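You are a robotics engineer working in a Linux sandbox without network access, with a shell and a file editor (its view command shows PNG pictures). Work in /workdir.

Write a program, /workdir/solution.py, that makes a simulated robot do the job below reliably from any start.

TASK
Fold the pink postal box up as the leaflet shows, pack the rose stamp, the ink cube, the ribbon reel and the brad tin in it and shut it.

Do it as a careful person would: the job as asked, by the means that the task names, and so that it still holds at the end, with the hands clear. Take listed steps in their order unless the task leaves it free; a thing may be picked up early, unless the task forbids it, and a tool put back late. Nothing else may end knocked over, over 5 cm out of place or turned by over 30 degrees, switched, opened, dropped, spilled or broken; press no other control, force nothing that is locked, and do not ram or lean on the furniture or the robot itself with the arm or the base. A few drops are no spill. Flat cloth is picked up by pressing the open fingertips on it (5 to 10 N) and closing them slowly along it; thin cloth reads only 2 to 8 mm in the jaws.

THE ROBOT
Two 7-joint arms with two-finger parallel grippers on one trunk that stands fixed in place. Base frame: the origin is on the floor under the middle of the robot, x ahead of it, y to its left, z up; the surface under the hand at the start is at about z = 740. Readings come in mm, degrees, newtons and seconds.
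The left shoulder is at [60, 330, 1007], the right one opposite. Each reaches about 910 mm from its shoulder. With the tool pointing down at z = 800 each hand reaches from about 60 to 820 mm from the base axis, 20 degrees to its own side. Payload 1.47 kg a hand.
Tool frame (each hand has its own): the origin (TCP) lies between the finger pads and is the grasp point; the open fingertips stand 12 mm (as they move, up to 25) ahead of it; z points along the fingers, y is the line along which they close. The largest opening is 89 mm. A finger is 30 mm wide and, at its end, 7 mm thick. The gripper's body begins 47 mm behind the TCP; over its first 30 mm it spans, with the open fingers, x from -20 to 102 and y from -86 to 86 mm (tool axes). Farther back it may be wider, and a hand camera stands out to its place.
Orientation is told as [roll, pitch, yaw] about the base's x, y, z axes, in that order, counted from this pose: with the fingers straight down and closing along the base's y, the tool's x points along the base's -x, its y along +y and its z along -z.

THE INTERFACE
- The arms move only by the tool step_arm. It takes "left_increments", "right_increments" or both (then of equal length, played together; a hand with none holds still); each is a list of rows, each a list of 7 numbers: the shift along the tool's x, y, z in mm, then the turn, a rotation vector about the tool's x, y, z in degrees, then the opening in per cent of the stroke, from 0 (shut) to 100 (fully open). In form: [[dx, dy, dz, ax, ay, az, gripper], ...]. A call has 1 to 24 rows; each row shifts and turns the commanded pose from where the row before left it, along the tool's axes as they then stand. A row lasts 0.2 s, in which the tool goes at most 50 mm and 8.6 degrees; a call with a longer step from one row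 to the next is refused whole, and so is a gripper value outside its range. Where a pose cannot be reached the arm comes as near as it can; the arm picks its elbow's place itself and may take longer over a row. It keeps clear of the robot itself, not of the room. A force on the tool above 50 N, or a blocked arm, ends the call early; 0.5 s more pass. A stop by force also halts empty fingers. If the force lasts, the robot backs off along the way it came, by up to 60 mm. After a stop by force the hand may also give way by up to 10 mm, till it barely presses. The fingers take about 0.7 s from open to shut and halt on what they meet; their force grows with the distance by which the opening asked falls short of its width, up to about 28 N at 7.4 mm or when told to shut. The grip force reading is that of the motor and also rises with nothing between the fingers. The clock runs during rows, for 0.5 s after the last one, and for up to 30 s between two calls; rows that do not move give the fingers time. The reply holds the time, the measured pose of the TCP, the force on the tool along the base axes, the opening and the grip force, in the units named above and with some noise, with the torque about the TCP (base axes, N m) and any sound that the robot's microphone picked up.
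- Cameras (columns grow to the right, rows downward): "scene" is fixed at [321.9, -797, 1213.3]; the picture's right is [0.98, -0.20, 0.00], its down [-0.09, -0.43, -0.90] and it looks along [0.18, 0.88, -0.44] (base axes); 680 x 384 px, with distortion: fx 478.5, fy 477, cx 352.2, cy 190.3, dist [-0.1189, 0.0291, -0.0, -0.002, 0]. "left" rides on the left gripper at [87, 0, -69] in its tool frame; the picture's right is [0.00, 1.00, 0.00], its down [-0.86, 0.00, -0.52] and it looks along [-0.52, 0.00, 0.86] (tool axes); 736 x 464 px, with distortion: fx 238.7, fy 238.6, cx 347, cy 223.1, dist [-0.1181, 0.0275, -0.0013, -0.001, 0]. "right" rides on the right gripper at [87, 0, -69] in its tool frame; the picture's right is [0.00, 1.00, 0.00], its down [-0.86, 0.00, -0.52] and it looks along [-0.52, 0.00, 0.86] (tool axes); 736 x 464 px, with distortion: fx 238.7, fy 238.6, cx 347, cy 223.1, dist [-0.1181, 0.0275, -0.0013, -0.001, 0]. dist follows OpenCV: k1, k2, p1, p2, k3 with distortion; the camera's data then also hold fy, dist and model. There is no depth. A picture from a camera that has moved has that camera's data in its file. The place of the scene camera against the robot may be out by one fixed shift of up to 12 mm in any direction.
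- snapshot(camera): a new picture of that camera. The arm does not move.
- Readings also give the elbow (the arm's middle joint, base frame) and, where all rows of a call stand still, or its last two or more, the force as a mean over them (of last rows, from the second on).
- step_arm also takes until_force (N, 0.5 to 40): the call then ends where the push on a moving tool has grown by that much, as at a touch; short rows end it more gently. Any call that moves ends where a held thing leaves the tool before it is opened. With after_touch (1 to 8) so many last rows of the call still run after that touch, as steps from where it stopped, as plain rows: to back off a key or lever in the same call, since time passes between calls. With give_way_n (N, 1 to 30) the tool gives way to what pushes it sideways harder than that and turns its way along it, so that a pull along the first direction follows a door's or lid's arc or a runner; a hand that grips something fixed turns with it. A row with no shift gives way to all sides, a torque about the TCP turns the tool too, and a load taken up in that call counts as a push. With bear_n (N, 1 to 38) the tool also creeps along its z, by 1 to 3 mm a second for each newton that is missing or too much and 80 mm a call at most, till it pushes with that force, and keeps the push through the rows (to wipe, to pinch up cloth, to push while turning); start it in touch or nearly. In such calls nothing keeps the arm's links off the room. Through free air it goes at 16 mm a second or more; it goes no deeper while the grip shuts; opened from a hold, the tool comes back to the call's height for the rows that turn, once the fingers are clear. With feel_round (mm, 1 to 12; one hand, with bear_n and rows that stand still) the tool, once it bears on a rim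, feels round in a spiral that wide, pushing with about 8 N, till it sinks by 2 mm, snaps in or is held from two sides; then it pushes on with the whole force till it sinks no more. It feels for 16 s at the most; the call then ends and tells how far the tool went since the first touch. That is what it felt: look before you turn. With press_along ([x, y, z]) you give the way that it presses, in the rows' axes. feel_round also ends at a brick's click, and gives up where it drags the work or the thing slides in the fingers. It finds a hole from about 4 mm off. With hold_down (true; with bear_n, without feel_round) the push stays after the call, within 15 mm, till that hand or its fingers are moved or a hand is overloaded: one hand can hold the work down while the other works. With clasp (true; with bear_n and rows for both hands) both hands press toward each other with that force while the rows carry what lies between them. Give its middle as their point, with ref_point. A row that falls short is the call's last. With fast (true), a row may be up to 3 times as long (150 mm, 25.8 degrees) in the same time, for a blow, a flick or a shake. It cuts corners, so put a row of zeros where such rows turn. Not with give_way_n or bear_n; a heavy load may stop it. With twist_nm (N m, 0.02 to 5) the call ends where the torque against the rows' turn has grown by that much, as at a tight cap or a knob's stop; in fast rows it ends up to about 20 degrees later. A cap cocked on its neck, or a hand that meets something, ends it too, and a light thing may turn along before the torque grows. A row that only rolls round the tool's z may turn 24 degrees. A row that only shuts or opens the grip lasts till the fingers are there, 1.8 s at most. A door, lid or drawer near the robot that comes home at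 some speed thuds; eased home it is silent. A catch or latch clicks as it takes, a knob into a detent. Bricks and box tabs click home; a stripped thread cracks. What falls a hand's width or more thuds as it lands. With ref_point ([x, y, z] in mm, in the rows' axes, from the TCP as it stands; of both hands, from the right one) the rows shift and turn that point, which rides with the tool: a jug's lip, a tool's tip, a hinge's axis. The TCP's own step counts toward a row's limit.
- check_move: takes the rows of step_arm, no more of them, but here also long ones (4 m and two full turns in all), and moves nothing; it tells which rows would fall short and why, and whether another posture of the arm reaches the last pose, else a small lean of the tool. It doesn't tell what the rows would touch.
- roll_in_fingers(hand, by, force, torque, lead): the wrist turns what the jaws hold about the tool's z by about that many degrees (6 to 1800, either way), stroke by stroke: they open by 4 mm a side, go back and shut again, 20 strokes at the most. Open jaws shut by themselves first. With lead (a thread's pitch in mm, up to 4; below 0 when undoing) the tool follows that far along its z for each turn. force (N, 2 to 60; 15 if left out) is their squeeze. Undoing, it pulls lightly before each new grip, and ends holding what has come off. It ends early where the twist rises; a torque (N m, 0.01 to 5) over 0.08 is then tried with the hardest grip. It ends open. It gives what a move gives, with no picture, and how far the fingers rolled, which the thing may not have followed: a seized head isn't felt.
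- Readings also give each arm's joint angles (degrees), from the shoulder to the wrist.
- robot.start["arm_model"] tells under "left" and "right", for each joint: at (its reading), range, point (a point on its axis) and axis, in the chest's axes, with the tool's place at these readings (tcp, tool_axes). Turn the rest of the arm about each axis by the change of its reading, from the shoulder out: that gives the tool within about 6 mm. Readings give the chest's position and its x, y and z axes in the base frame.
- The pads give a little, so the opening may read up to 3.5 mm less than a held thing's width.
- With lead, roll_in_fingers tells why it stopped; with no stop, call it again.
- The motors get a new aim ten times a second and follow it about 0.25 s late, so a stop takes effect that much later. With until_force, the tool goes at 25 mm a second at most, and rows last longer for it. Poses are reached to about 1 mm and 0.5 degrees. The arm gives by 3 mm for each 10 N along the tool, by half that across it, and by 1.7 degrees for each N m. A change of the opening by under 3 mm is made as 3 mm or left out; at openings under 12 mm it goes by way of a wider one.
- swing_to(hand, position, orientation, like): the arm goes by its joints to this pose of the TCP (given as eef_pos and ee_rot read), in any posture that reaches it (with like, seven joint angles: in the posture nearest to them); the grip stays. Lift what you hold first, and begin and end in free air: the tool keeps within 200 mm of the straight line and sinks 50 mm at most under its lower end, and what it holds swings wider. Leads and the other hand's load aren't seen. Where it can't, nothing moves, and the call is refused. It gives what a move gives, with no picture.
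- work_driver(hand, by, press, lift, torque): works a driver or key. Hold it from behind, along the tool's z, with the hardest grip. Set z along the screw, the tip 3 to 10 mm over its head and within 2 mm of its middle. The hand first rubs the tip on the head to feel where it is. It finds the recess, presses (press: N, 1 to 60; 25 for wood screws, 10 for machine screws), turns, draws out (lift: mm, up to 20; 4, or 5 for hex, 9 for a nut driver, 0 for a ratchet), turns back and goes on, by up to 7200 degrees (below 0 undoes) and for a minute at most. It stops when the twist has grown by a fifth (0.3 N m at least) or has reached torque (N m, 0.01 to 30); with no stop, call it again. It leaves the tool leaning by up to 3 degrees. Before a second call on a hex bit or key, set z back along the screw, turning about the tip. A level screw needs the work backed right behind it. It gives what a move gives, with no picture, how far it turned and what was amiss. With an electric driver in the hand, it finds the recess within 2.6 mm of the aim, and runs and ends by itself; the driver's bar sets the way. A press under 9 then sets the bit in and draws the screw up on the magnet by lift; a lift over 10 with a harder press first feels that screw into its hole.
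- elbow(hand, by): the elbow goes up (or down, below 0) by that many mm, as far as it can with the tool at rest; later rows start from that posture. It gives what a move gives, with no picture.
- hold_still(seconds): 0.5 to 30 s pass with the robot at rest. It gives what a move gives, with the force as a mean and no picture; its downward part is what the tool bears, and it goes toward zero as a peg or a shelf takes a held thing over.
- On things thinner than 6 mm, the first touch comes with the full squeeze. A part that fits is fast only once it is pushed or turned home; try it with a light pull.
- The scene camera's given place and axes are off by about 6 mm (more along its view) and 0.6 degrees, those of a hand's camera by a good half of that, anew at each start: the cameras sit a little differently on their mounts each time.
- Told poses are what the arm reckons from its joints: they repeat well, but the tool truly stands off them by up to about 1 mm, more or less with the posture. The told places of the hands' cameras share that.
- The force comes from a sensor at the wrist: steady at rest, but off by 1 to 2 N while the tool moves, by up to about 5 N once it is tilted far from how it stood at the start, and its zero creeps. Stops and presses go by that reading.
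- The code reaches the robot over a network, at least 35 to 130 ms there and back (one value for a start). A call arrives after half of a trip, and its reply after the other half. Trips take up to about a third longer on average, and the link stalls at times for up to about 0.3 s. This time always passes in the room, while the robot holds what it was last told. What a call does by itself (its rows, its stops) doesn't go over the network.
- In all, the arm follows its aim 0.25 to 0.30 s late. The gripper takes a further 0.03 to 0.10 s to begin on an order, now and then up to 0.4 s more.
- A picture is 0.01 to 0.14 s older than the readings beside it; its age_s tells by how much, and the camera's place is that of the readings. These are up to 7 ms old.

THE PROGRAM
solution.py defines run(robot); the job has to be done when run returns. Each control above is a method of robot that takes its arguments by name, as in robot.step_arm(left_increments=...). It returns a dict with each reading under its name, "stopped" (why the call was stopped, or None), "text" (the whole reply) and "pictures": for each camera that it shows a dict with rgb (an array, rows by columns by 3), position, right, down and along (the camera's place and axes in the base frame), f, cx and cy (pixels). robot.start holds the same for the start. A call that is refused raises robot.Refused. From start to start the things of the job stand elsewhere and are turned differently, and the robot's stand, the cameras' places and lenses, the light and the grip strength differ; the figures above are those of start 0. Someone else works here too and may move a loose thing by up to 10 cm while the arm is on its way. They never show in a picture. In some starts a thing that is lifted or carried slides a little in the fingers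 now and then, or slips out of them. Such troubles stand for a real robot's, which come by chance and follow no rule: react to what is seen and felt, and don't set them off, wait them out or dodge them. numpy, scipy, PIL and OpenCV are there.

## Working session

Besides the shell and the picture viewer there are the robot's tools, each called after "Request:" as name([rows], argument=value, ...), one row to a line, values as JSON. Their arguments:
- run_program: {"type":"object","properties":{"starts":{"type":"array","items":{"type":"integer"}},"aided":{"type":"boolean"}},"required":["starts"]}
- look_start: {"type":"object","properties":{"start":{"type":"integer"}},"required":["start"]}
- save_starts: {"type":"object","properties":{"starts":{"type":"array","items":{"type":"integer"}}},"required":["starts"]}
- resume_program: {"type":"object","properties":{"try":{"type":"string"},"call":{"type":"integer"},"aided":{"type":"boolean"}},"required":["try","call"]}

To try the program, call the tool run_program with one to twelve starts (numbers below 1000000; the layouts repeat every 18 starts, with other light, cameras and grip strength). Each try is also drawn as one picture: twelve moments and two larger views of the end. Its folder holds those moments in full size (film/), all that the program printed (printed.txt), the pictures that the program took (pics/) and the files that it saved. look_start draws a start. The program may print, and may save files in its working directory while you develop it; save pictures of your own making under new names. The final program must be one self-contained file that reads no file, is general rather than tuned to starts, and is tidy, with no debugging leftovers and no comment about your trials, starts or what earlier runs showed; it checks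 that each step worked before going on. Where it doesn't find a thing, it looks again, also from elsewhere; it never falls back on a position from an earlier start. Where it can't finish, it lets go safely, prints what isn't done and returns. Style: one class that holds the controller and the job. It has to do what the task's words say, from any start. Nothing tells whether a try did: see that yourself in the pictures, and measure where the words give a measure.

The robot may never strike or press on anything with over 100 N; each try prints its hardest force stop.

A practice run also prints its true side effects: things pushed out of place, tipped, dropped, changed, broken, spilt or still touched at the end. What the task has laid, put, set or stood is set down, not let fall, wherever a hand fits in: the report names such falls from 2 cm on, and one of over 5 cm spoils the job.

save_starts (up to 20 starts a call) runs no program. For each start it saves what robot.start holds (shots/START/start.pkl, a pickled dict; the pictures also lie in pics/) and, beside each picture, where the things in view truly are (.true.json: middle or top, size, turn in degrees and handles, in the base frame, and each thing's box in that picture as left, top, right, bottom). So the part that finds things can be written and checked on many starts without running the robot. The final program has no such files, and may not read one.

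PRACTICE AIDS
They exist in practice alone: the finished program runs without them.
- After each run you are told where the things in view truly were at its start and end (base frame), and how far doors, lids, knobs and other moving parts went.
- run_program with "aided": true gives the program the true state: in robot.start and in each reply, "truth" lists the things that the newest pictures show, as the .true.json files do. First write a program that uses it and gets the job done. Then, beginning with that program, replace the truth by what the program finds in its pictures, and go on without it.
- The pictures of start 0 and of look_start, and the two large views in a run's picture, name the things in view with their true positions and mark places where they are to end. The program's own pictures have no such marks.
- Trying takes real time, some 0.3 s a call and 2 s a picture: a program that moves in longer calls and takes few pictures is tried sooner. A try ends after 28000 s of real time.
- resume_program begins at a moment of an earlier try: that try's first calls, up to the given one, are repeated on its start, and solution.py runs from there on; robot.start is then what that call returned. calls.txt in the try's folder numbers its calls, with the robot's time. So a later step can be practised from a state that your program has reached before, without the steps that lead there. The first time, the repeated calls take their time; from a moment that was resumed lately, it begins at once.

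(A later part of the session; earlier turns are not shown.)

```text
truly, parts that move: pink postal box lid turns from 90 (shut) to 0 (open) degrees: 0 at the start, -4.6 to 92.5 on the way, 92.5 at the end; pink postal box left lid wing turns from 90 (shut) to 0 (open) degrees: 0 at the start, 0 to 151.9 on the way, 88.9 at the end; pink postal box lid flap turns from 90 (shut) to 0 (open) degrees: 0 at the start, -46.6 to 113 on the way, 87.2 at the end; pink postal box back wall turns from 90 (shut) to 0 (open) degrees: -0 at the start, -1.6 to 90.5 on the way, 87.5 at the end; pink postal box left back ear turns from 90 (shut) to 0 (open) degrees: 0 at the start, -74 to 153.5 on the way, 89.5 at the end; pink postal box right lid wing turns from 90 (shut) to 0 (open) degrees: 0 at the start, -0.2 to 152.9 on the way, 89.3 at the end; pink postal box inner wall turns from 90 (shut) to 0 (open) degrees: -0 at the start, -0 to 140 on the way, 89.2 at the end; pink postal box right back ear turns from 90 (shut) to 0 (open) degrees: 0 at the start, -71.9 to 157.3 on the way, 89.5 at the end
The box is folded, packed and shut.

start 103: the program ran to its end; ended at 685 s after 431 calls; force stops 0; side effects: none; picture: runs/077_start103/film.png
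truly, at the start (base frame, mm): pink postal box middle [378.0, 16.0, 741.0], turned 165.0 degrees; rose stamp middle [567.0, 213.0, 750.0], turned -48.0 degrees; pink postal box inside top [378.0, 14.0, 743.0], turned 165.0 degrees; ink cube middle [574.0, -80.0, 750.0], turned -49.0 degrees; ribbon reel middle [499.0, -181.0, 750.0], turned 108.0 degrees; brad tin middle [517.0, -307.0, 750.0], turned 70.0 degrees; pink postal box front wall middle [407.0, 119.0, 741.0], turned to -0.0 degrees (shut 90.0, open 0.0); pink postal box wall top middle [415.0, 147.0, 741.0], turned to -0.0 degrees (shut 90.0, open 0.0); pink postal box left front ear middle [510.0, 91.0, 741.0], turned to -0.0 degrees (shut 90.0, open 0.0); pink postal box inner wall middle [422.0, 174.0, 741.0], turned to -0.0 degrees (shut 90.0, open 0.0); pink postal box left side middle [482.0, -13.0, 741.0], turned to -0.0 degrees (shut 90.0, open 0.0); pink postal box right front ear middle [304.0, 148.0, 741.0], turned to -0.0 degrees (shut 90.0, open 0.0); pink postal box left lid wing middle [415.0, -215.0, 741.0], turned to 0.0 degrees (shut 90.0, open 0.0); pink postal box lid flap middle [297.0, -280.0, 741.0], turned to 0.0 degrees (shut 90.0, open 0.0); pink postal box right side middle [275.0, 44.0, 741.0], turned to -0.0 degrees (shut 90.0, open 0.0); pink postal box lid middle [323.0, -186.0, 741.0], turned to 0.0 degrees (shut 90.0, open 0.0)
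truly, at the end (base frame, mm): pink postal box wall top middle [410.0, 114.0, 793.0], turned to 89.9 degrees (shut 90.0, open 0.0); pink postal box front wall middle [410.0, 117.0, 767.0], turned to 89.4 degrees (shut 90.0, open 0.0); pink postal box back wall middle [408.0, -47.0, 767.0], turned to 87.6 degrees (shut 90.0, open 0.0); pink postal box inner wall middle [410.0, 110.0, 767.0], turned to 89.3 degrees (shut 90.0, open 0.0); pink postal box lid flap middle [410.0, 106.0, 768.0], turned to 85.9 degrees (shut 90.0, open 0.0); pink postal box lid middle [409.0, 28.0, 791.0], turned to 93.8 degrees (shut 90.0, open 0.0); pink postal box left lid wing middle [486.0, 30.0, 771.0], turned to 89.2 degrees (shut 90.0, open 0.0); pink postal box left side middle [490.0, 35.0, 767.0], turned to 91.3 degrees (shut 90.0, open 0.0); pink postal box right side middle [328.0, 36.0, 767.0], turned to 91.3 degrees (shut 90.0, open 0.0); feed table middle [404.0, 380.0, 765.0], turned -90.0 degrees; bridge plate middle [504.0, 410.0, 755.0], turned -90.0 degrees; crank middle [299.0, 415.0, 750.0], turned 0.0 degrees; feed table middle [404.0, 510.0, 765.0], turned -90.0 degrees; postal box leaflet middle [779.0, -90.0, 873.0], turned -88.0 degrees; thumb nut middle [289.0, 550.0, 747.0], turned -90.0 degrees
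truly, parts that move: pink postal box front wall turns from 90 (shut) to 0 (open) degrees: -0 at the start, -0.2 to 90.6 on the way, 89.4 at the end; pink postal box wall top turns from 90 (shut) to 0 (open) degrees: -0 at the start, -0 to 94.6 on the way, 89.9 at the end; pink postal box left front ear turns from 90 (shut) to 0 (open) degrees: -0 at the start, -75.5 to 157.4 on the way, 89.6 at the end; pink postal box inner wall turns from 90 (shut) to 0 (open) degrees: -0 at the start, -0 to 138.3 on the way, 89.3 at the end; pink postal box left side turns from 90 (shut) to 0 (open) degrees: -0 at the start, -0 to 160 on the way, 91.3 at the end; pink postal box right front ear turns from 90 (shut) to 0 (open) degrees: -0 at the start, -72.7 to 156 on the way, 89.6 at the end; pink postal box left lid wing turns from 90 (shut) to 0 (open) degrees: 0 at the start, 0 to 152.5 on the way, 89.2 at the end; pink postal box lid flap turns from 90 (shut) to 0 (open) degrees: 0 at the start, -48.7 to 112.4 on the way, 85.9 at the end
The box is folded, packed and shut.

start 104: the program ran to its end; ended at 1112 s after 781 calls; force stops 1, the hardest at 50 N; side effects: none; picture: runs/077_start104/film.png
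truly, at the start (base frame, mm): pink postal box middle [409.0, -170.0, 741.0], turned 174.0 degrees; rose stamp middle [608.0, 122.0, 750.0], turned -33.0 degrees; pink postal box inside top [409.0, -171.0, 743.0], turned 174.0 degrees; ink cube middle [568.0, 57.0, 750.0], turned 0.0 degrees; ribbon reel middle [586.0, -186.0, 750.0], turned -23.0 degrees; brad tin middle [593.0, -384.0, 750.0], turned 88.0 degrees; pink postal box right back ear middle [292.0, -266.0, 741.0], turned to 0.0 degrees (shut 90.0, open 0.0); pink postal box right side middle [302.0, -159.0, 741.0], turned to -0.0 degrees (shut 90.0, open 0.0); pink postal box back wall middle [398.0, -276.0, 741.0], turned to -0.0 degrees (shut 90.0, open 0.0); pink postal box right lid wing middle [292.0, -372.0, 741.0], turned to 0.0 degrees (shut 90.0, open 0.0); pink postal box lid middle [389.0, -378.0, 741.0], turned to 0.0 degrees (shut 90.0, open 0.0); pink postal box inner wall middle [425.0, -6.0, 741.0], turned to 0.0 degrees (shut 90.0, open 0.0); pink postal box wall top middle [422.0, -34.0, 741.0], turned to -0.0 degrees (shut 90.0, open 0.0); pink postal box right front ear middle [313.0, -52.0, 741.0], turned to -0.0 degrees (shut 90.0, open 0.0); pink postal box front wall middle [419.0, -63.0, 741.0], turned to -0.0 degrees (shut 90.0, open 0.0); pink postal box left back ear middle [505.0, -286.0, 741.0], turned to 0.0 degrees (shut 90.0, open 0.0)
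truly, at the end (base frame, mm): pink postal box middle [409.0, -5.0, 741.0], turned 170.0 degrees; rose stamp middle [608.0, 122.0, 750.0], turned -33.0 degrees; pink postal box inside top [409.0, -6.0, 743.0], turned 170.0 degrees; ink cube middle [565.0, 195.0, 750.0], turned 11.0 degrees; ribbon reel middle [590.0, -318.0, 750.0], turned -13.0 degrees; brad tin middle [593.0, -384.0, 750.0], turned 88.0 degrees; feed table middle [404.0, 460.0, 765.0], turned -90.0 degrees; feed table middle [404.0, 330.0, 765.0], turned -90.0 degrees; crank middle [299.0, 365.0, 750.0], turned 0.0 degrees; pink postal box lid flap middle [357.0, -307.0, 742.0], turned to 0.1 degrees (shut 90.0, open 0.0); bridge plate middle [504.0, 360.0, 755.0], turned -90.0 degrees; thumb nut middle [289.0, 500.0, 747.0], turned -90.0 degrees; thumb nut middle [289.0, 560.0, 747.0], turned -90.0 degrees; pink postal box lid middle [374.0, -211.0, 742.0], turned to -0.0 degrees (shut 90.0, open 0.0); pink postal box left lid wing middle [469.0, -231.0, 741.0], turned to -0.0 degrees (shut 90.0, open 0.0); pink postal box right lid wing middle [278.0, -198.0, 742.0], turned to 0.0 degrees (shut 90.0, open 0.0)
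truly, parts that move: pink postal box right back ear turns from 90 (shut) to 0 (open) degrees: 0 at the start, -70.8 to 157.1 on the way, 90.1 at the end; pink postal box right side turns from 90 (shut) to 0 (open) degrees: -0 at the start, -0 to 158.6 on the way, 91 at the end; pink postal box back wall turns from 90 (shut) to 0 (open) degrees: -0 at the start, -1.7 to 0.3 on the way, 0 at the end; pink postal box right lid wing turns from 90 (shut) to 0 (open) degrees: 0 at the start, 0 to 0 on the way, 0 at the end; pink postal box lid turns from 90 (shut) to 0 (open) degrees: 0 at the start, -0.3 to 0 on the way, -0 at the end; pink postal box inner wall turns from 90 (shut) to 0 (open) degrees: 0 at the start, 0 to 138.6 on the way, 85.5 at the end; pink postal box wall top turns from 90 (shut) to 0 (open) degrees: -0 at the start, -0 to 95.1 on the way, 93.7 at the end; pink postal box right front ear turns from 90 (shut) to 0 (open) degrees: -0 at the start, -70.8 to 158 on the way, 89.6 at the end
Stopped: could not roll the front wall in: the inner wall's tabs don't click home. Not done: roll the front wall in, fold the back wall, fold the far wing, fold the near wing, fold the flap, pack the rose stamp, pack the ink cube, pack the ribbon reel, pack the brad tin, shut the lid.

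start 105: the program ran to its end; ended at 870 s after 522 calls; force stops 0; side effects: none; picture: runs/077_start105/film.png
truly, at the start (base frame, mm): pink postal box middle [400.0, 9.0, 741.0], turned -178.0 degrees; rose stamp middle [636.0, -146.0, 750.0], turned -5.0 degrees; pink postal box inside top [400.0, 8.0, 743.0], turned -178.0 degrees; ink cube middle [584.0, 6.0, 750.0], turned 98.0 degrees; ribbon reel middle [597.0, -264.0, 750.0], turned 55.0 degrees; brad tin middle [643.0, -401.0, 750.0], turned -150.0 degrees; pink postal box left side middle [507.0, 14.0, 741.0], turned to -0.0 degrees (shut 90.0, open 0.0); pink postal box left front ear middle [503.0, 121.0, 741.0], turned to -0.0 degrees (shut 90.0, open 0.0); pink postal box front wall middle [396.0, 116.0, 741.0], turned to -0.0 degrees (shut 90.0, open 0.0); pink postal box wall top middle [394.0, 145.0, 741.0], turned to -0.0 degrees (shut 90.0, open 0.0); pink postal box lid flap middle [414.0, -297.0, 741.0], turned to 0.0 degrees (shut 90.0, open 0.0); pink postal box inner wall middle [393.0, 174.0, 741.0], turned to -0.0 degrees (shut 90.0, open 0.0); pink postal box left back ear middle [512.0, -93.0, 741.0], turned to 0.0 degrees (shut 90.0, open 0.0); pink postal box back wall middle [405.0, -98.0, 741.0], turned to -0.0 degrees (shut 90.0, open 0.0); pink postal box lid middle [409.0, -200.0, 741.0], turned to 0.0 degrees (shut 90.0, open 0.0); pink postal box right side middle [293.0, 5.0, 741.0], turned to -0.0 degrees (shut 90.0, open 0.0)
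truly, at the end (base frame, mm): pink postal box middle [416.0, 6.0, 741.0], turned 172.0 degrees; rose stamp middle [378.0, -24.0, 753.0], turned 22.0 degrees; ink cube middle [447.0, -37.0, 753.0], turned 52.0 degrees; ribbon reel middle [384.0, 42.0, 753.0], turned 158.0 degrees; brad tin middle [453.0, 30.0, 753.0], turned -157.0 degrees; pink postal box lid flap middle [392.0, -159.0, 933.0], turned to 64.5 degrees (shut 90.0, open 0.0); feed table middle [454.0, 380.0, 765.0], turned -90.0 degrees; crank middle [349.0, 415.0, 750.0], turned 0.0 degrees; feed table middle [454.0, 510.0, 765.0], turned -90.0 degrees; pink postal box lid middle [395.0, -141.0, 848.0], turned to 19.9 degrees (shut 90.0, open 0.0); thumb nut middle [339.0, 550.0, 747.0], turned -90.0 degrees; pink postal box left lid wing middle [475.0, -136.0, 859.0], turned to 86.7 degrees (shut 90.0, open 0.0); bridge plate middle [554.0, 410.0, 755.0], turned -90.0 degrees; pink postal box right lid wing middle [321.0, -114.0, 859.0], turned to 90.0 degrees (shut 90.0, open 0.0); thumb nut middle [339.0, 610.0, 747.0], turned -90.0 degrees; thumb nut middle [339.0, 670.0, 747.0], turned -90.0 degrees
truly, parts that move: pink postal box left side turns from 90 (shut) to 0 (open) degrees: -0 at the start, -0 to 159.9 on the way, 91.3 at the end; pink postal box left front ear turns from 90 (shut) to 0 (open) degrees: -0 at the start, -75.1 to 157.6 on the way, 89.6 at the end; pink postal box front wall turns from 90 (shut) to 0 (open) degrees: -0 at the start, -0.2 to 90.6 on the way, 89.5 at the end; pink postal box wall top turns from 90 (shut) to 0 (open) degrees: -0 at the start, -0 to 94.9 on the way, 86.2 at the end; pink postal box lid flap turns from 90 (shut) to 0 (open) degrees: 0 at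 the start, -47.8 to 113.6 on the way, 64.5 at the end; pink postal box inner wall turns from 90 (shut) to 0 (open) degrees: -0 at the start, -0 to 138.1 on the way, 92.9 at the end; pink postal box left back ear turns from 90 (shut) to 0 (open) degrees: 0 at the start, -75 to 154.3 on the way, 89.7 at the end; pink postal box back wall turns from 90 (shut) to 0 (open) degrees: -0 at the start, -1.8 to 90.5 on the way, 64.8 at the end
Stopped: could not shut the lid: the lid jams. Not done: shut the lid.

start 106: the program ran to its end; ended at 650 s after 406 calls; force stops 0; side effects: none; picture: runs/077_start106/film.png
truly, at the start (base frame, mm): pink postal box middle [466.0, -192.0, 741.0], turned -157.0 degrees; rose stamp middle [656.0, 136.0, 750.0], turned 93.0 degrees; pink postal box inside top [467.0, -194.0, 743.0], turned -157.0 degrees; ink cube middle [639.0, -13.0, 750.0], turned 67.0 degrees; ribbon reel middle [631.0, -81.0, 750.0], turned -80.0 degrees; brad tin middle [651.0, -287.0, 750.0], turned -55.0 degrees; pink postal box right back ear middle [410.0, -333.0, 741.0], turned to 0.0 degrees (shut 90.0, open 0.0); pink postal box back wall middle [509.0, -291.0, 741.0], turned to -0.0 degrees (shut 90.0, open 0.0); pink postal box right side middle [368.0, -235.0, 741.0], turned to -0.0 degrees (shut 90.0, open 0.0); pink postal box right lid wing middle [462.0, -426.0, 741.0], turned to 0.0 degrees (shut 90.0, open 0.0); pink postal box lid middle [549.0, -384.0, 741.0], turned to 0.0 degrees (shut 90.0, open 0.0); pink postal box left back ear middle [607.0, -248.0, 741.0], turned to 0.0 degrees (shut 90.0, open 0.0); pink postal box right front ear middle [325.0, -136.0, 741.0], turned to -0.0 degrees (shut 90.0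, open 0.0); pink postal box inner wall middle [401.0, -41.0, 741.0], turned to -0.0 degrees (shut 90.0, open 0.0); pink postal box wall top middle [412.0, -67.0, 741.0], turned to -0.0 degrees (shut 90.0, open 0.0); pink postal box left side middle [564.0, -150.0, 741.0], turned to -0.0 degrees (shut 90.0, open 0.0)
truly, at the end (base frame, mm): pink postal box middle [414.0, 12.0, 741.0], turned 177.0 degrees; pink postal box wall top middle [418.0, 91.0, 793.0], turned to 89.2 degrees (shut 90.0, open 0.0); pink postal box front wall middle [418.0, 94.0, 767.0], turned to 89.4 degrees (shut 90.0, open 0.0); pink postal box lid flap middle [418.0, 82.0, 771.0], turned to 87.2 degrees (shut 90.0, open 0.0); pink postal box back wall middle [409.0, -70.0, 767.0], turned to 87.5 degrees (shut 90.0, open 0.0); pink postal box inner wall middle [418.0, 87.0, 767.0], turned to 90.0 degrees (shut 90.0, open 0.0); pink postal box lid middle [413.0, 5.0, 792.0], turned to 92.5 degrees (shut 90.0, open 0.0); pink postal box left lid wing middle [491.0, 4.0, 773.0], turned to 88.7 degrees (shut 90.0, open 0.0); pink postal box left side middle [495.0, 8.0, 767.0], turned to 91.3 degrees (shut 90.0, open 0.0); feed table middle [454.0, 330.0, 765.0], turned -90.0 degrees; pink postal box right lid wing middle [336.0, 13.0, 773.0], turned to 89.4 degrees (shut 90.0, open 0.0); pink postal box right side middle [333.0, 17.0, 767.0], turned to 91.3 degrees (shut 90.0, open 0.0); crank middle [349.0, 365.0, 750.0], turned 0.0 degrees; bridge plate middle [554.0, 360.0, 755.0], turned -90.0 degrees; feed table middle [454.0, 460.0, 765.0], turned -90.0 degrees; thumb nut middle [339.0, 500.0, 747.0], turned -90.0 degrees
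truly, parts that move: pink postal box right back ear turns from 90 (shut) to 0 (open) degrees: 0 at the start, -72.3 to 157.5 on the way, 89.5 at the end; pink postal box back wall turns from 90 (shut) to 0 (open) degrees: -0 at the start, -1.6 to 90.5 on the way, 87.5 at the end; pink postal box right side turns from 90 (shut) to 0 (open) degrees: -0 at the start, -0 to 159 on the way, 91.3 at the end; pink postal box right lid wing turns from 90 (shut) to 0 (open) degrees: 0 at the start, -0.2 to 153.2 on the way, 89.4 at the end; pink postal box lid turns from 90 (shut) to 0 (open) degrees: 0 at the start, -3.4 to 92.5 on the way, 92.5 at the end; pink postal box left back ear turns from 90 (shut) to 0 (open) degrees: 0 at the start, -75.3 to 156 on the way, 89.5 at the end; pink postal box right front ear turns from 90 (shut) to 0 (open) degrees: -0 at the start, -72.3 to 158.2 on the way, 89.6 at the end; pink postal box inner wall turns from 90 (shut) to 0 (open) degrees: -0 at the start, -0 to 138.1 on the way, 90 at the end
The box is folded, packed and shut.

start 107: the program ran to its end; ended at 662 s after 419 calls; force stops 0; side effects: none; picture: runs/077_start107/film.png
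truly, at the start (base frame, mm): pink postal box middle [414.0, 24.0, 741.0], turned -171.0 degrees; rose stamp middle [601.0, -68.0, 750.0], turned 28.0 degrees; pink postal box inside top [415.0, 23.0, 743.0], turned -171.0 degrees; ink cube middle [623.0, 87.0, 750.0], turned 8.0 degrees; ribbon reel middle [641.0, -158.0, 750.0], turned 55.0 degrees; brad tin middle [613.0, -347.0, 750.0], turned 116.0 degrees; pink postal box left front ear middle [503.0, 148.0, 741.0], turned to -0.0 degrees (shut 90.0, open 0.0); pink postal box left side middle [520.0, 42.0, 741.0], turned to -0.0 degrees (shut 90.0, open 0.0); pink postal box front wall middle [397.0, 130.0, 741.0], turned to -0.0 degrees (shut 90.0, open 0.0); pink postal box wall top middle [393.0, 159.0, 741.0], turned to -0.0 degrees (shut 90.0, open 0.0); pink postal box inner wall middle [388.0, 187.0, 741.0], turned to -0.0 degrees (shut 90.0, open 0.0); pink postal box left back ear middle [537.0, -64.0, 741.0], turned to 0.0 degrees (shut 90.0, open 0.0); pink postal box back wall middle [432.0, -82.0, 741.0], turned to -0.0 degrees (shut 90.0, open 0.0); pink postal box right front ear middle [292.0, 113.0, 741.0], turned to -0.0 degrees (shut 90.0, open 0.0); pink postal box right side middle [309.0, 7.0, 741.0], turned to -0.0 degrees (shut 90.0, open 0.0); pink postal box lid middle [448.0, -182.0, 741.0], turned to 0.0 degrees (shut 90.0, open 0.0)
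truly, at the end (base frame, mm): pink postal box wall top middle [413.0, 129.0, 793.0], turned to 90.2 degrees (shut 90.0, open 0.0); pink postal box front wall middle [413.0, 133.0, 767.0], turned to 89.4 degrees (shut 90.0, open 0.0); pink postal box lid flap middle [412.0, 121.0, 770.0], turned to 86.6 degrees (shut 90.0, open 0.0); pink postal box inner wall middle [412.0, 125.0, 767.0], turned to 89.0 degrees (shut 90.0, open 0.0); pink postal box back wall middle [401.0, -32.0, 767.0], turned to 87.5 degrees (shut 90.0, open 0.0); pink postal box lid middle [407.0, 44.0, 792.0], turned to 93.1 degrees (shut 90.0, open 0.0); pink postal box left lid wing middle [484.0, 41.0, 772.0], turned to 89.2 degrees (shut 90.0, open 0.0); pink postal box left side middle [488.0, 45.0, 767.0], turned to 91.4 degrees (shut 90.0, open 0.0); pink postal box right lid wing middle [330.0, 52.0, 772.0], turned to 89.4 degrees (shut 90.0, open 0.0); pink postal box right side middle [327.0, 57.0, 767.0], turned to 91.4 degrees (shut 90.0, open 0.0); feed table middle [454.0, 380.0, 765.0], turned -90.0 degrees; crank middle [349.0, 415.0, 750.0], turned 0.0 degrees; bridge plate middle [554.0, 410.0, 755.0], turned -90.0 degrees; feed table middle [454.0, 510.0, 765.0], turned -90.0 degrees; postal box leaflet middle [805.0, -122.0, 873.0], turned -87.0 degrees; thumb nut middle [339.0, 550.0, 747.0], turned -90.0 degrees
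truly, parts that move: pink postal box left front ear turns from 90 (shut) to 0 (open) degrees: -0 at the start, -74.5 to 156.2 on the way, 89.6 at the end; pink postal box left side turns from 90 (shut) to 0 (open) degrees: -0 at the start, -0 to 159.7 on the way, 91.4 at the end; pink postal box front wall turns from 90 (shut) to 0 (open) degrees: -0 at the start, -0.2 to 90.6 on the way, 89.4 at the end; pink postal box wall top turns from 90 (shut) to 0 (open) degrees: -0 at the start, -0 to 94.9 on the way, 90.2 at the end; pink postal box inner wall turns from 90 (shut) to 0 (open) degrees: -0 at the start, -0 to 138.5 on the way, 89 at the end; pink postal box left back ear turns from 90 (shut) to 0 (open) degrees: 0 at the start, -74.4 to 156.4 on the way, 89.5 at the end; pink postal box back wall turns from 90 (shut) to 0 (open) degrees: -0 at the start, -1.7 to 90.5 on the way, 87.5 at the end; pink postal box right front ear turns from 90 (shut) to 0 (open) degrees: -0 at the start, -73.4 to 159.2 on the way, 89.6 at the end
The box is folded, packed and shut.

start 108: the program ran to its end; ended at 771 s after 479 calls; force stops 0; side effects: none; picture: runs/077_start108/film.png
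truly, at the start (base frame, mm): pink postal box middle [439.0, -4.0, 741.0], turned -164.0 degrees; rose stamp middle [595.0, 272.0, 750.0], turned 115.0 degrees; pink postal box inside top [440.0, -6.0, 743.0], turned -164.0 degrees; ink cube middle [636.0, 68.0, 750.0], turned -111.0 degrees; ribbon reel middle [673.0, -29.0, 750.0], turned 141.0 degrees; brad tin middle [655.0, -295.0, 750.0], turned -135.0 degrees; pink postal box inner wall middle [393.0, 154.0, 741.0], turned to -0.0 degrees (shut 90.0, open 0.0); pink postal box wall top middle [401.0, 126.0, 741.0], turned to -0.0 degrees (shut 90.0, open 0.0); pink postal box front wall middle [409.0, 99.0, 741.0], turned to -0.0 degrees (shut 90.0, open 0.0); pink postal box left front ear middle [511.0, 129.0, 741.0], turned to -0.0 degrees (shut 90.0, open 0.0); pink postal box right lid wing middle [406.0, -235.0, 741.0], turned to 0.0 degrees (shut 90.0, open 0.0); pink postal box right back ear middle [366.0, -137.0, 741.0], turned to 0.0 degrees (shut 90.0, open 0.0); pink postal box lid middle [498.0, -205.0, 741.0], turned to 0.0 degrees (shut 90.0, open 0.0); pink postal box back wall middle [469.0, -107.0, 741.0], turned to -0.0 degrees (shut 90.0, open 0.0); pink postal box right front ear middle [306.0, 69.0, 741.0], turned to -0.0 degrees (shut 90.0, open 0.0); pink postal box lid flap middle [525.0, -299.0, 741.0], turned to 0.0 degrees (shut 90.0, open 0.0)
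truly, at the end (base frame, mm): pink postal box middle [413.0, -3.0, 741.0], turned 175.0 degrees; rose stamp middle [374.0, -38.0, 753.0], turned 85.0 degrees; pink postal box inside top [413.0, -5.0, 743.0], turned 175.0 degrees; ink cube middle [443.0, -44.0, 753.0], turned -95.0 degrees; ribbon reel middle [379.0, 31.0, 753.0], turned -119.0 degrees; brad tin middle [448.0, 24.0, 753.0], turned -140.0 degrees; pink postal box lid flap middle [399.0, -171.0, 933.0], turned to 64.2 degrees (shut 90.0, open 0.0); feed table middle [454.0, 430.0, 765.0], turned -90.0 degrees; crank middle [349.0, 465.0, 750.0], turned 0.0 degrees; pink postal box lid middle [400.0, -152.0, 847.0], turned to 19.8 degrees (shut 90.0, open 0.0); feed table middle [454.0, 560.0, 765.0], turned -90.0 degrees; pink postal box right lid wing middle [325.0, -130.0, 859.0], turned to 89.3 degrees (shut 90.0, open 0.0); pink postal box left lid wing middle [480.0, -143.0, 859.0], turned to 86.4 degrees (shut 90.0, open 0.0); bridge plate middle [554.0, 460.0, 755.0], turned -90.0 degrees; thumb nut middle [339.0, 600.0, 747.0], turned -90.0 degrees; thumb nut middle [339.0, 660.0, 747.0], turned -90.0 degrees
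truly, parts that move: pink postal box inner wall turns from 90 (shut) to 0 (open) degrees: -0 at the start, -0 to 139 on the way, 93.6 at the end; pink postal box wall top turns from 90 (shut) to 0 (open) degrees: -0 at the start, -0 to 94.6 on the way, 85.6 at the end; pink postal box front wall turns from 90 (shut) to 0 (open) degrees: -0 at the start, -0.2 to 90.6 on the way, 89.5 at the end; pink postal box left front ear turns from 90 (shut) to 0 (open) degrees: -0 at the start, -74.7 to 156.1 on the way, 89.6 at the end; pink postal box right lid wing turns from 90 (shut) to 0 (open) degrees: 0 at the start, -0.2 to 152.2 on the way, 89.3 at the end; pink postal box right back ear turns from 90 (shut) to 0 (open) degrees: 0 at the start, -70.8 to 157.3 on the way, 90.2 at the end; pink postal box lid turns from 90 (shut) to 0 (open) degrees: 0 at the start, -4.7 to 40 on the way, 19.8 at the end; pink postal box back wall turns from 90 (shut) to 0 (open) degrees: -0 at the start, -1.6 to 90.5 on the way, 66.7 at the end
Stopped: could not shut the lid: the lid jams. Not done: shut the lid.

start 109: the program ran to its end; ended at 597 s after 377 calls; force stops 0; side effects: none; picture: runs/077_start109/film.png
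truly, at the start (base frame, mm): pink postal box middle [442.0, 17.0, 741.0], turned -179.0 degrees; rose stamp middle [641.0, 232.0, 750.0], turned -138.0 degrees; pink postal box inside top [442.0, 16.0, 743.0], turned -179.0 degrees; ink cube middle [660.0, 6.0, 750.0], turned 48.0 degrees; ribbon reel middle [619.0, -164.0, 750.0], turned 63.0 degrees; brad tin middle [712.0, -252.0, 750.0], turned -145.0 degrees; pink postal box inner wall middle [438.0, 182.0, 741.0], turned to -0.0 degrees (shut 90.0, open 0.0); pink postal box wall top middle [439.0, 153.0, 741.0], turned to -0.0 degrees (shut 90.0, open 0.0); pink postal box front wall middle [440.0, 125.0, 741.0], turned to -0.0 degrees (shut 90.0, open 0.0); pink postal box right front ear middle [333.0, 122.0, 741.0], turned to -0.0 degrees (shut 90.0, open 0.0); pink postal box left front ear middle [547.0, 127.0, 741.0], turned to -0.0 degrees (shut 90.0, open 0.0); feed table middle [454.0, 430.0, 765.0], turned -90.0 degrees; pink postal box lid middle [447.0, -192.0, 741.0], turned to 0.0 degrees (shut 90.0, open 0.0); pink postal box right side middle [335.0, 15.0, 741.0], turned to -0.0 degrees (shut 90.0, open 0.0); pink postal box right lid wing middle [351.0, -197.0, 741.0], turned to 0.0 degrees (shut 90.0, open 0.0); pink postal box lid flap middle [450.0, -289.0, 741.0], turned to 0.0 degrees (shut 90.0, open 0.0)
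truly, at the end (base frame, mm): pink postal box wall top middle [436.0, 109.0, 792.0], turned to 90.8 degrees (shut 90.0, open 0.0); pink postal box front wall middle [436.0, 113.0, 767.0], turned to 89.5 degrees (shut 90.0, open 0.0); pink postal box back wall middle [433.0, -52.0, 767.0], turned to 87.6 degrees (shut 90.0, open 0.0); pink postal box inner wall middle [436.0, 105.0, 767.0], turned to 88.4 degrees (shut 90.0, open 0.0); pink postal box lid flap middle [436.0, 101.0, 769.0], turned to 86.4 degrees (shut 90.0, open 0.0); pink postal box lid middle [434.0, 24.0, 791.0], turned to 93.3 degrees (shut 90.0, open 0.0); pink postal box left lid wing middle [512.0, 25.0, 772.0], turned to 89.3 degrees (shut 90.0, open 0.0); pink postal box left side middle [515.0, 29.0, 767.0], turned to 91.4 degrees (shut 90.0, open 0.0); pink postal box right side middle [354.0, 32.0, 767.0], turned to 91.1 degrees (shut 90.0, open 0.0); feed table middle [454.0, 430.0, 765.0], turned -90.0 degrees; bridge plate middle [554.0, 460.0, 755.0], turned -90.0 degrees; crank middle [349.0, 465.0, 750.0], turned 0.0 degrees; postal box leaflet middle [830.0, 65.0, 873.0], turned -91.0 degrees; feed table middle [454.0, 560.0, 765.0], turned -90.0 degrees
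truly, parts that move: pink postal box inner wall turns from 90 (shut) to 0 (open) degrees: -0 at the start, -0 to 139.3 on the way, 88.4 at the end; pink postal box wall top turns from 90 (shut) to 0 (open) degrees: -0 at the start, -0 to 95 on the way, 90.8 at the end; pink postal box front wall turns from 90 (shut) to 0 (open) degrees: -0 at the start, -0.2 to 90.6 on the way, 89.5 at the end; pink postal box right front ear turns from 90 (shut) to 0 (open) degrees: -0 at the start, -68.8 to 158 on the way, 89.6 at the end; pink postal box left front ear turns from 90 (shut) to 0 (open) degrees: -0 at the start, -75.2 to 154.6 on the way, 89.6 at the end; pink postal box lid turns from 90 (shut) to 0 (open) degrees: 0 at the start, -4.4 to 93.3 on the way, 93.3 at the end; pink postal box right side turns from 90 (shut) to 0 (open) degrees: -0 at the start, -0 to 157.9 on the way, 91.1 at the end; pink postal box right lid wing turns from 90 (shut) to 0 (open) degrees: 0 at the start, 0 to 152.7 on the way, 89.1 at the end
The box is folded, packed and shut.
```

```bash
cd /workdir; ls; wc -l src/*.py solution.py
```

```text
dev
pics
runs
shots
solution.py
src
start0
   142 src/a_head.py
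   265 src/b_motion.py
   264 src/c_vision.py
    74 src/d_table.py
   255 src/e_setup.py
   466 src/f_fold.py
  1466 solution.py
  2932 total
```

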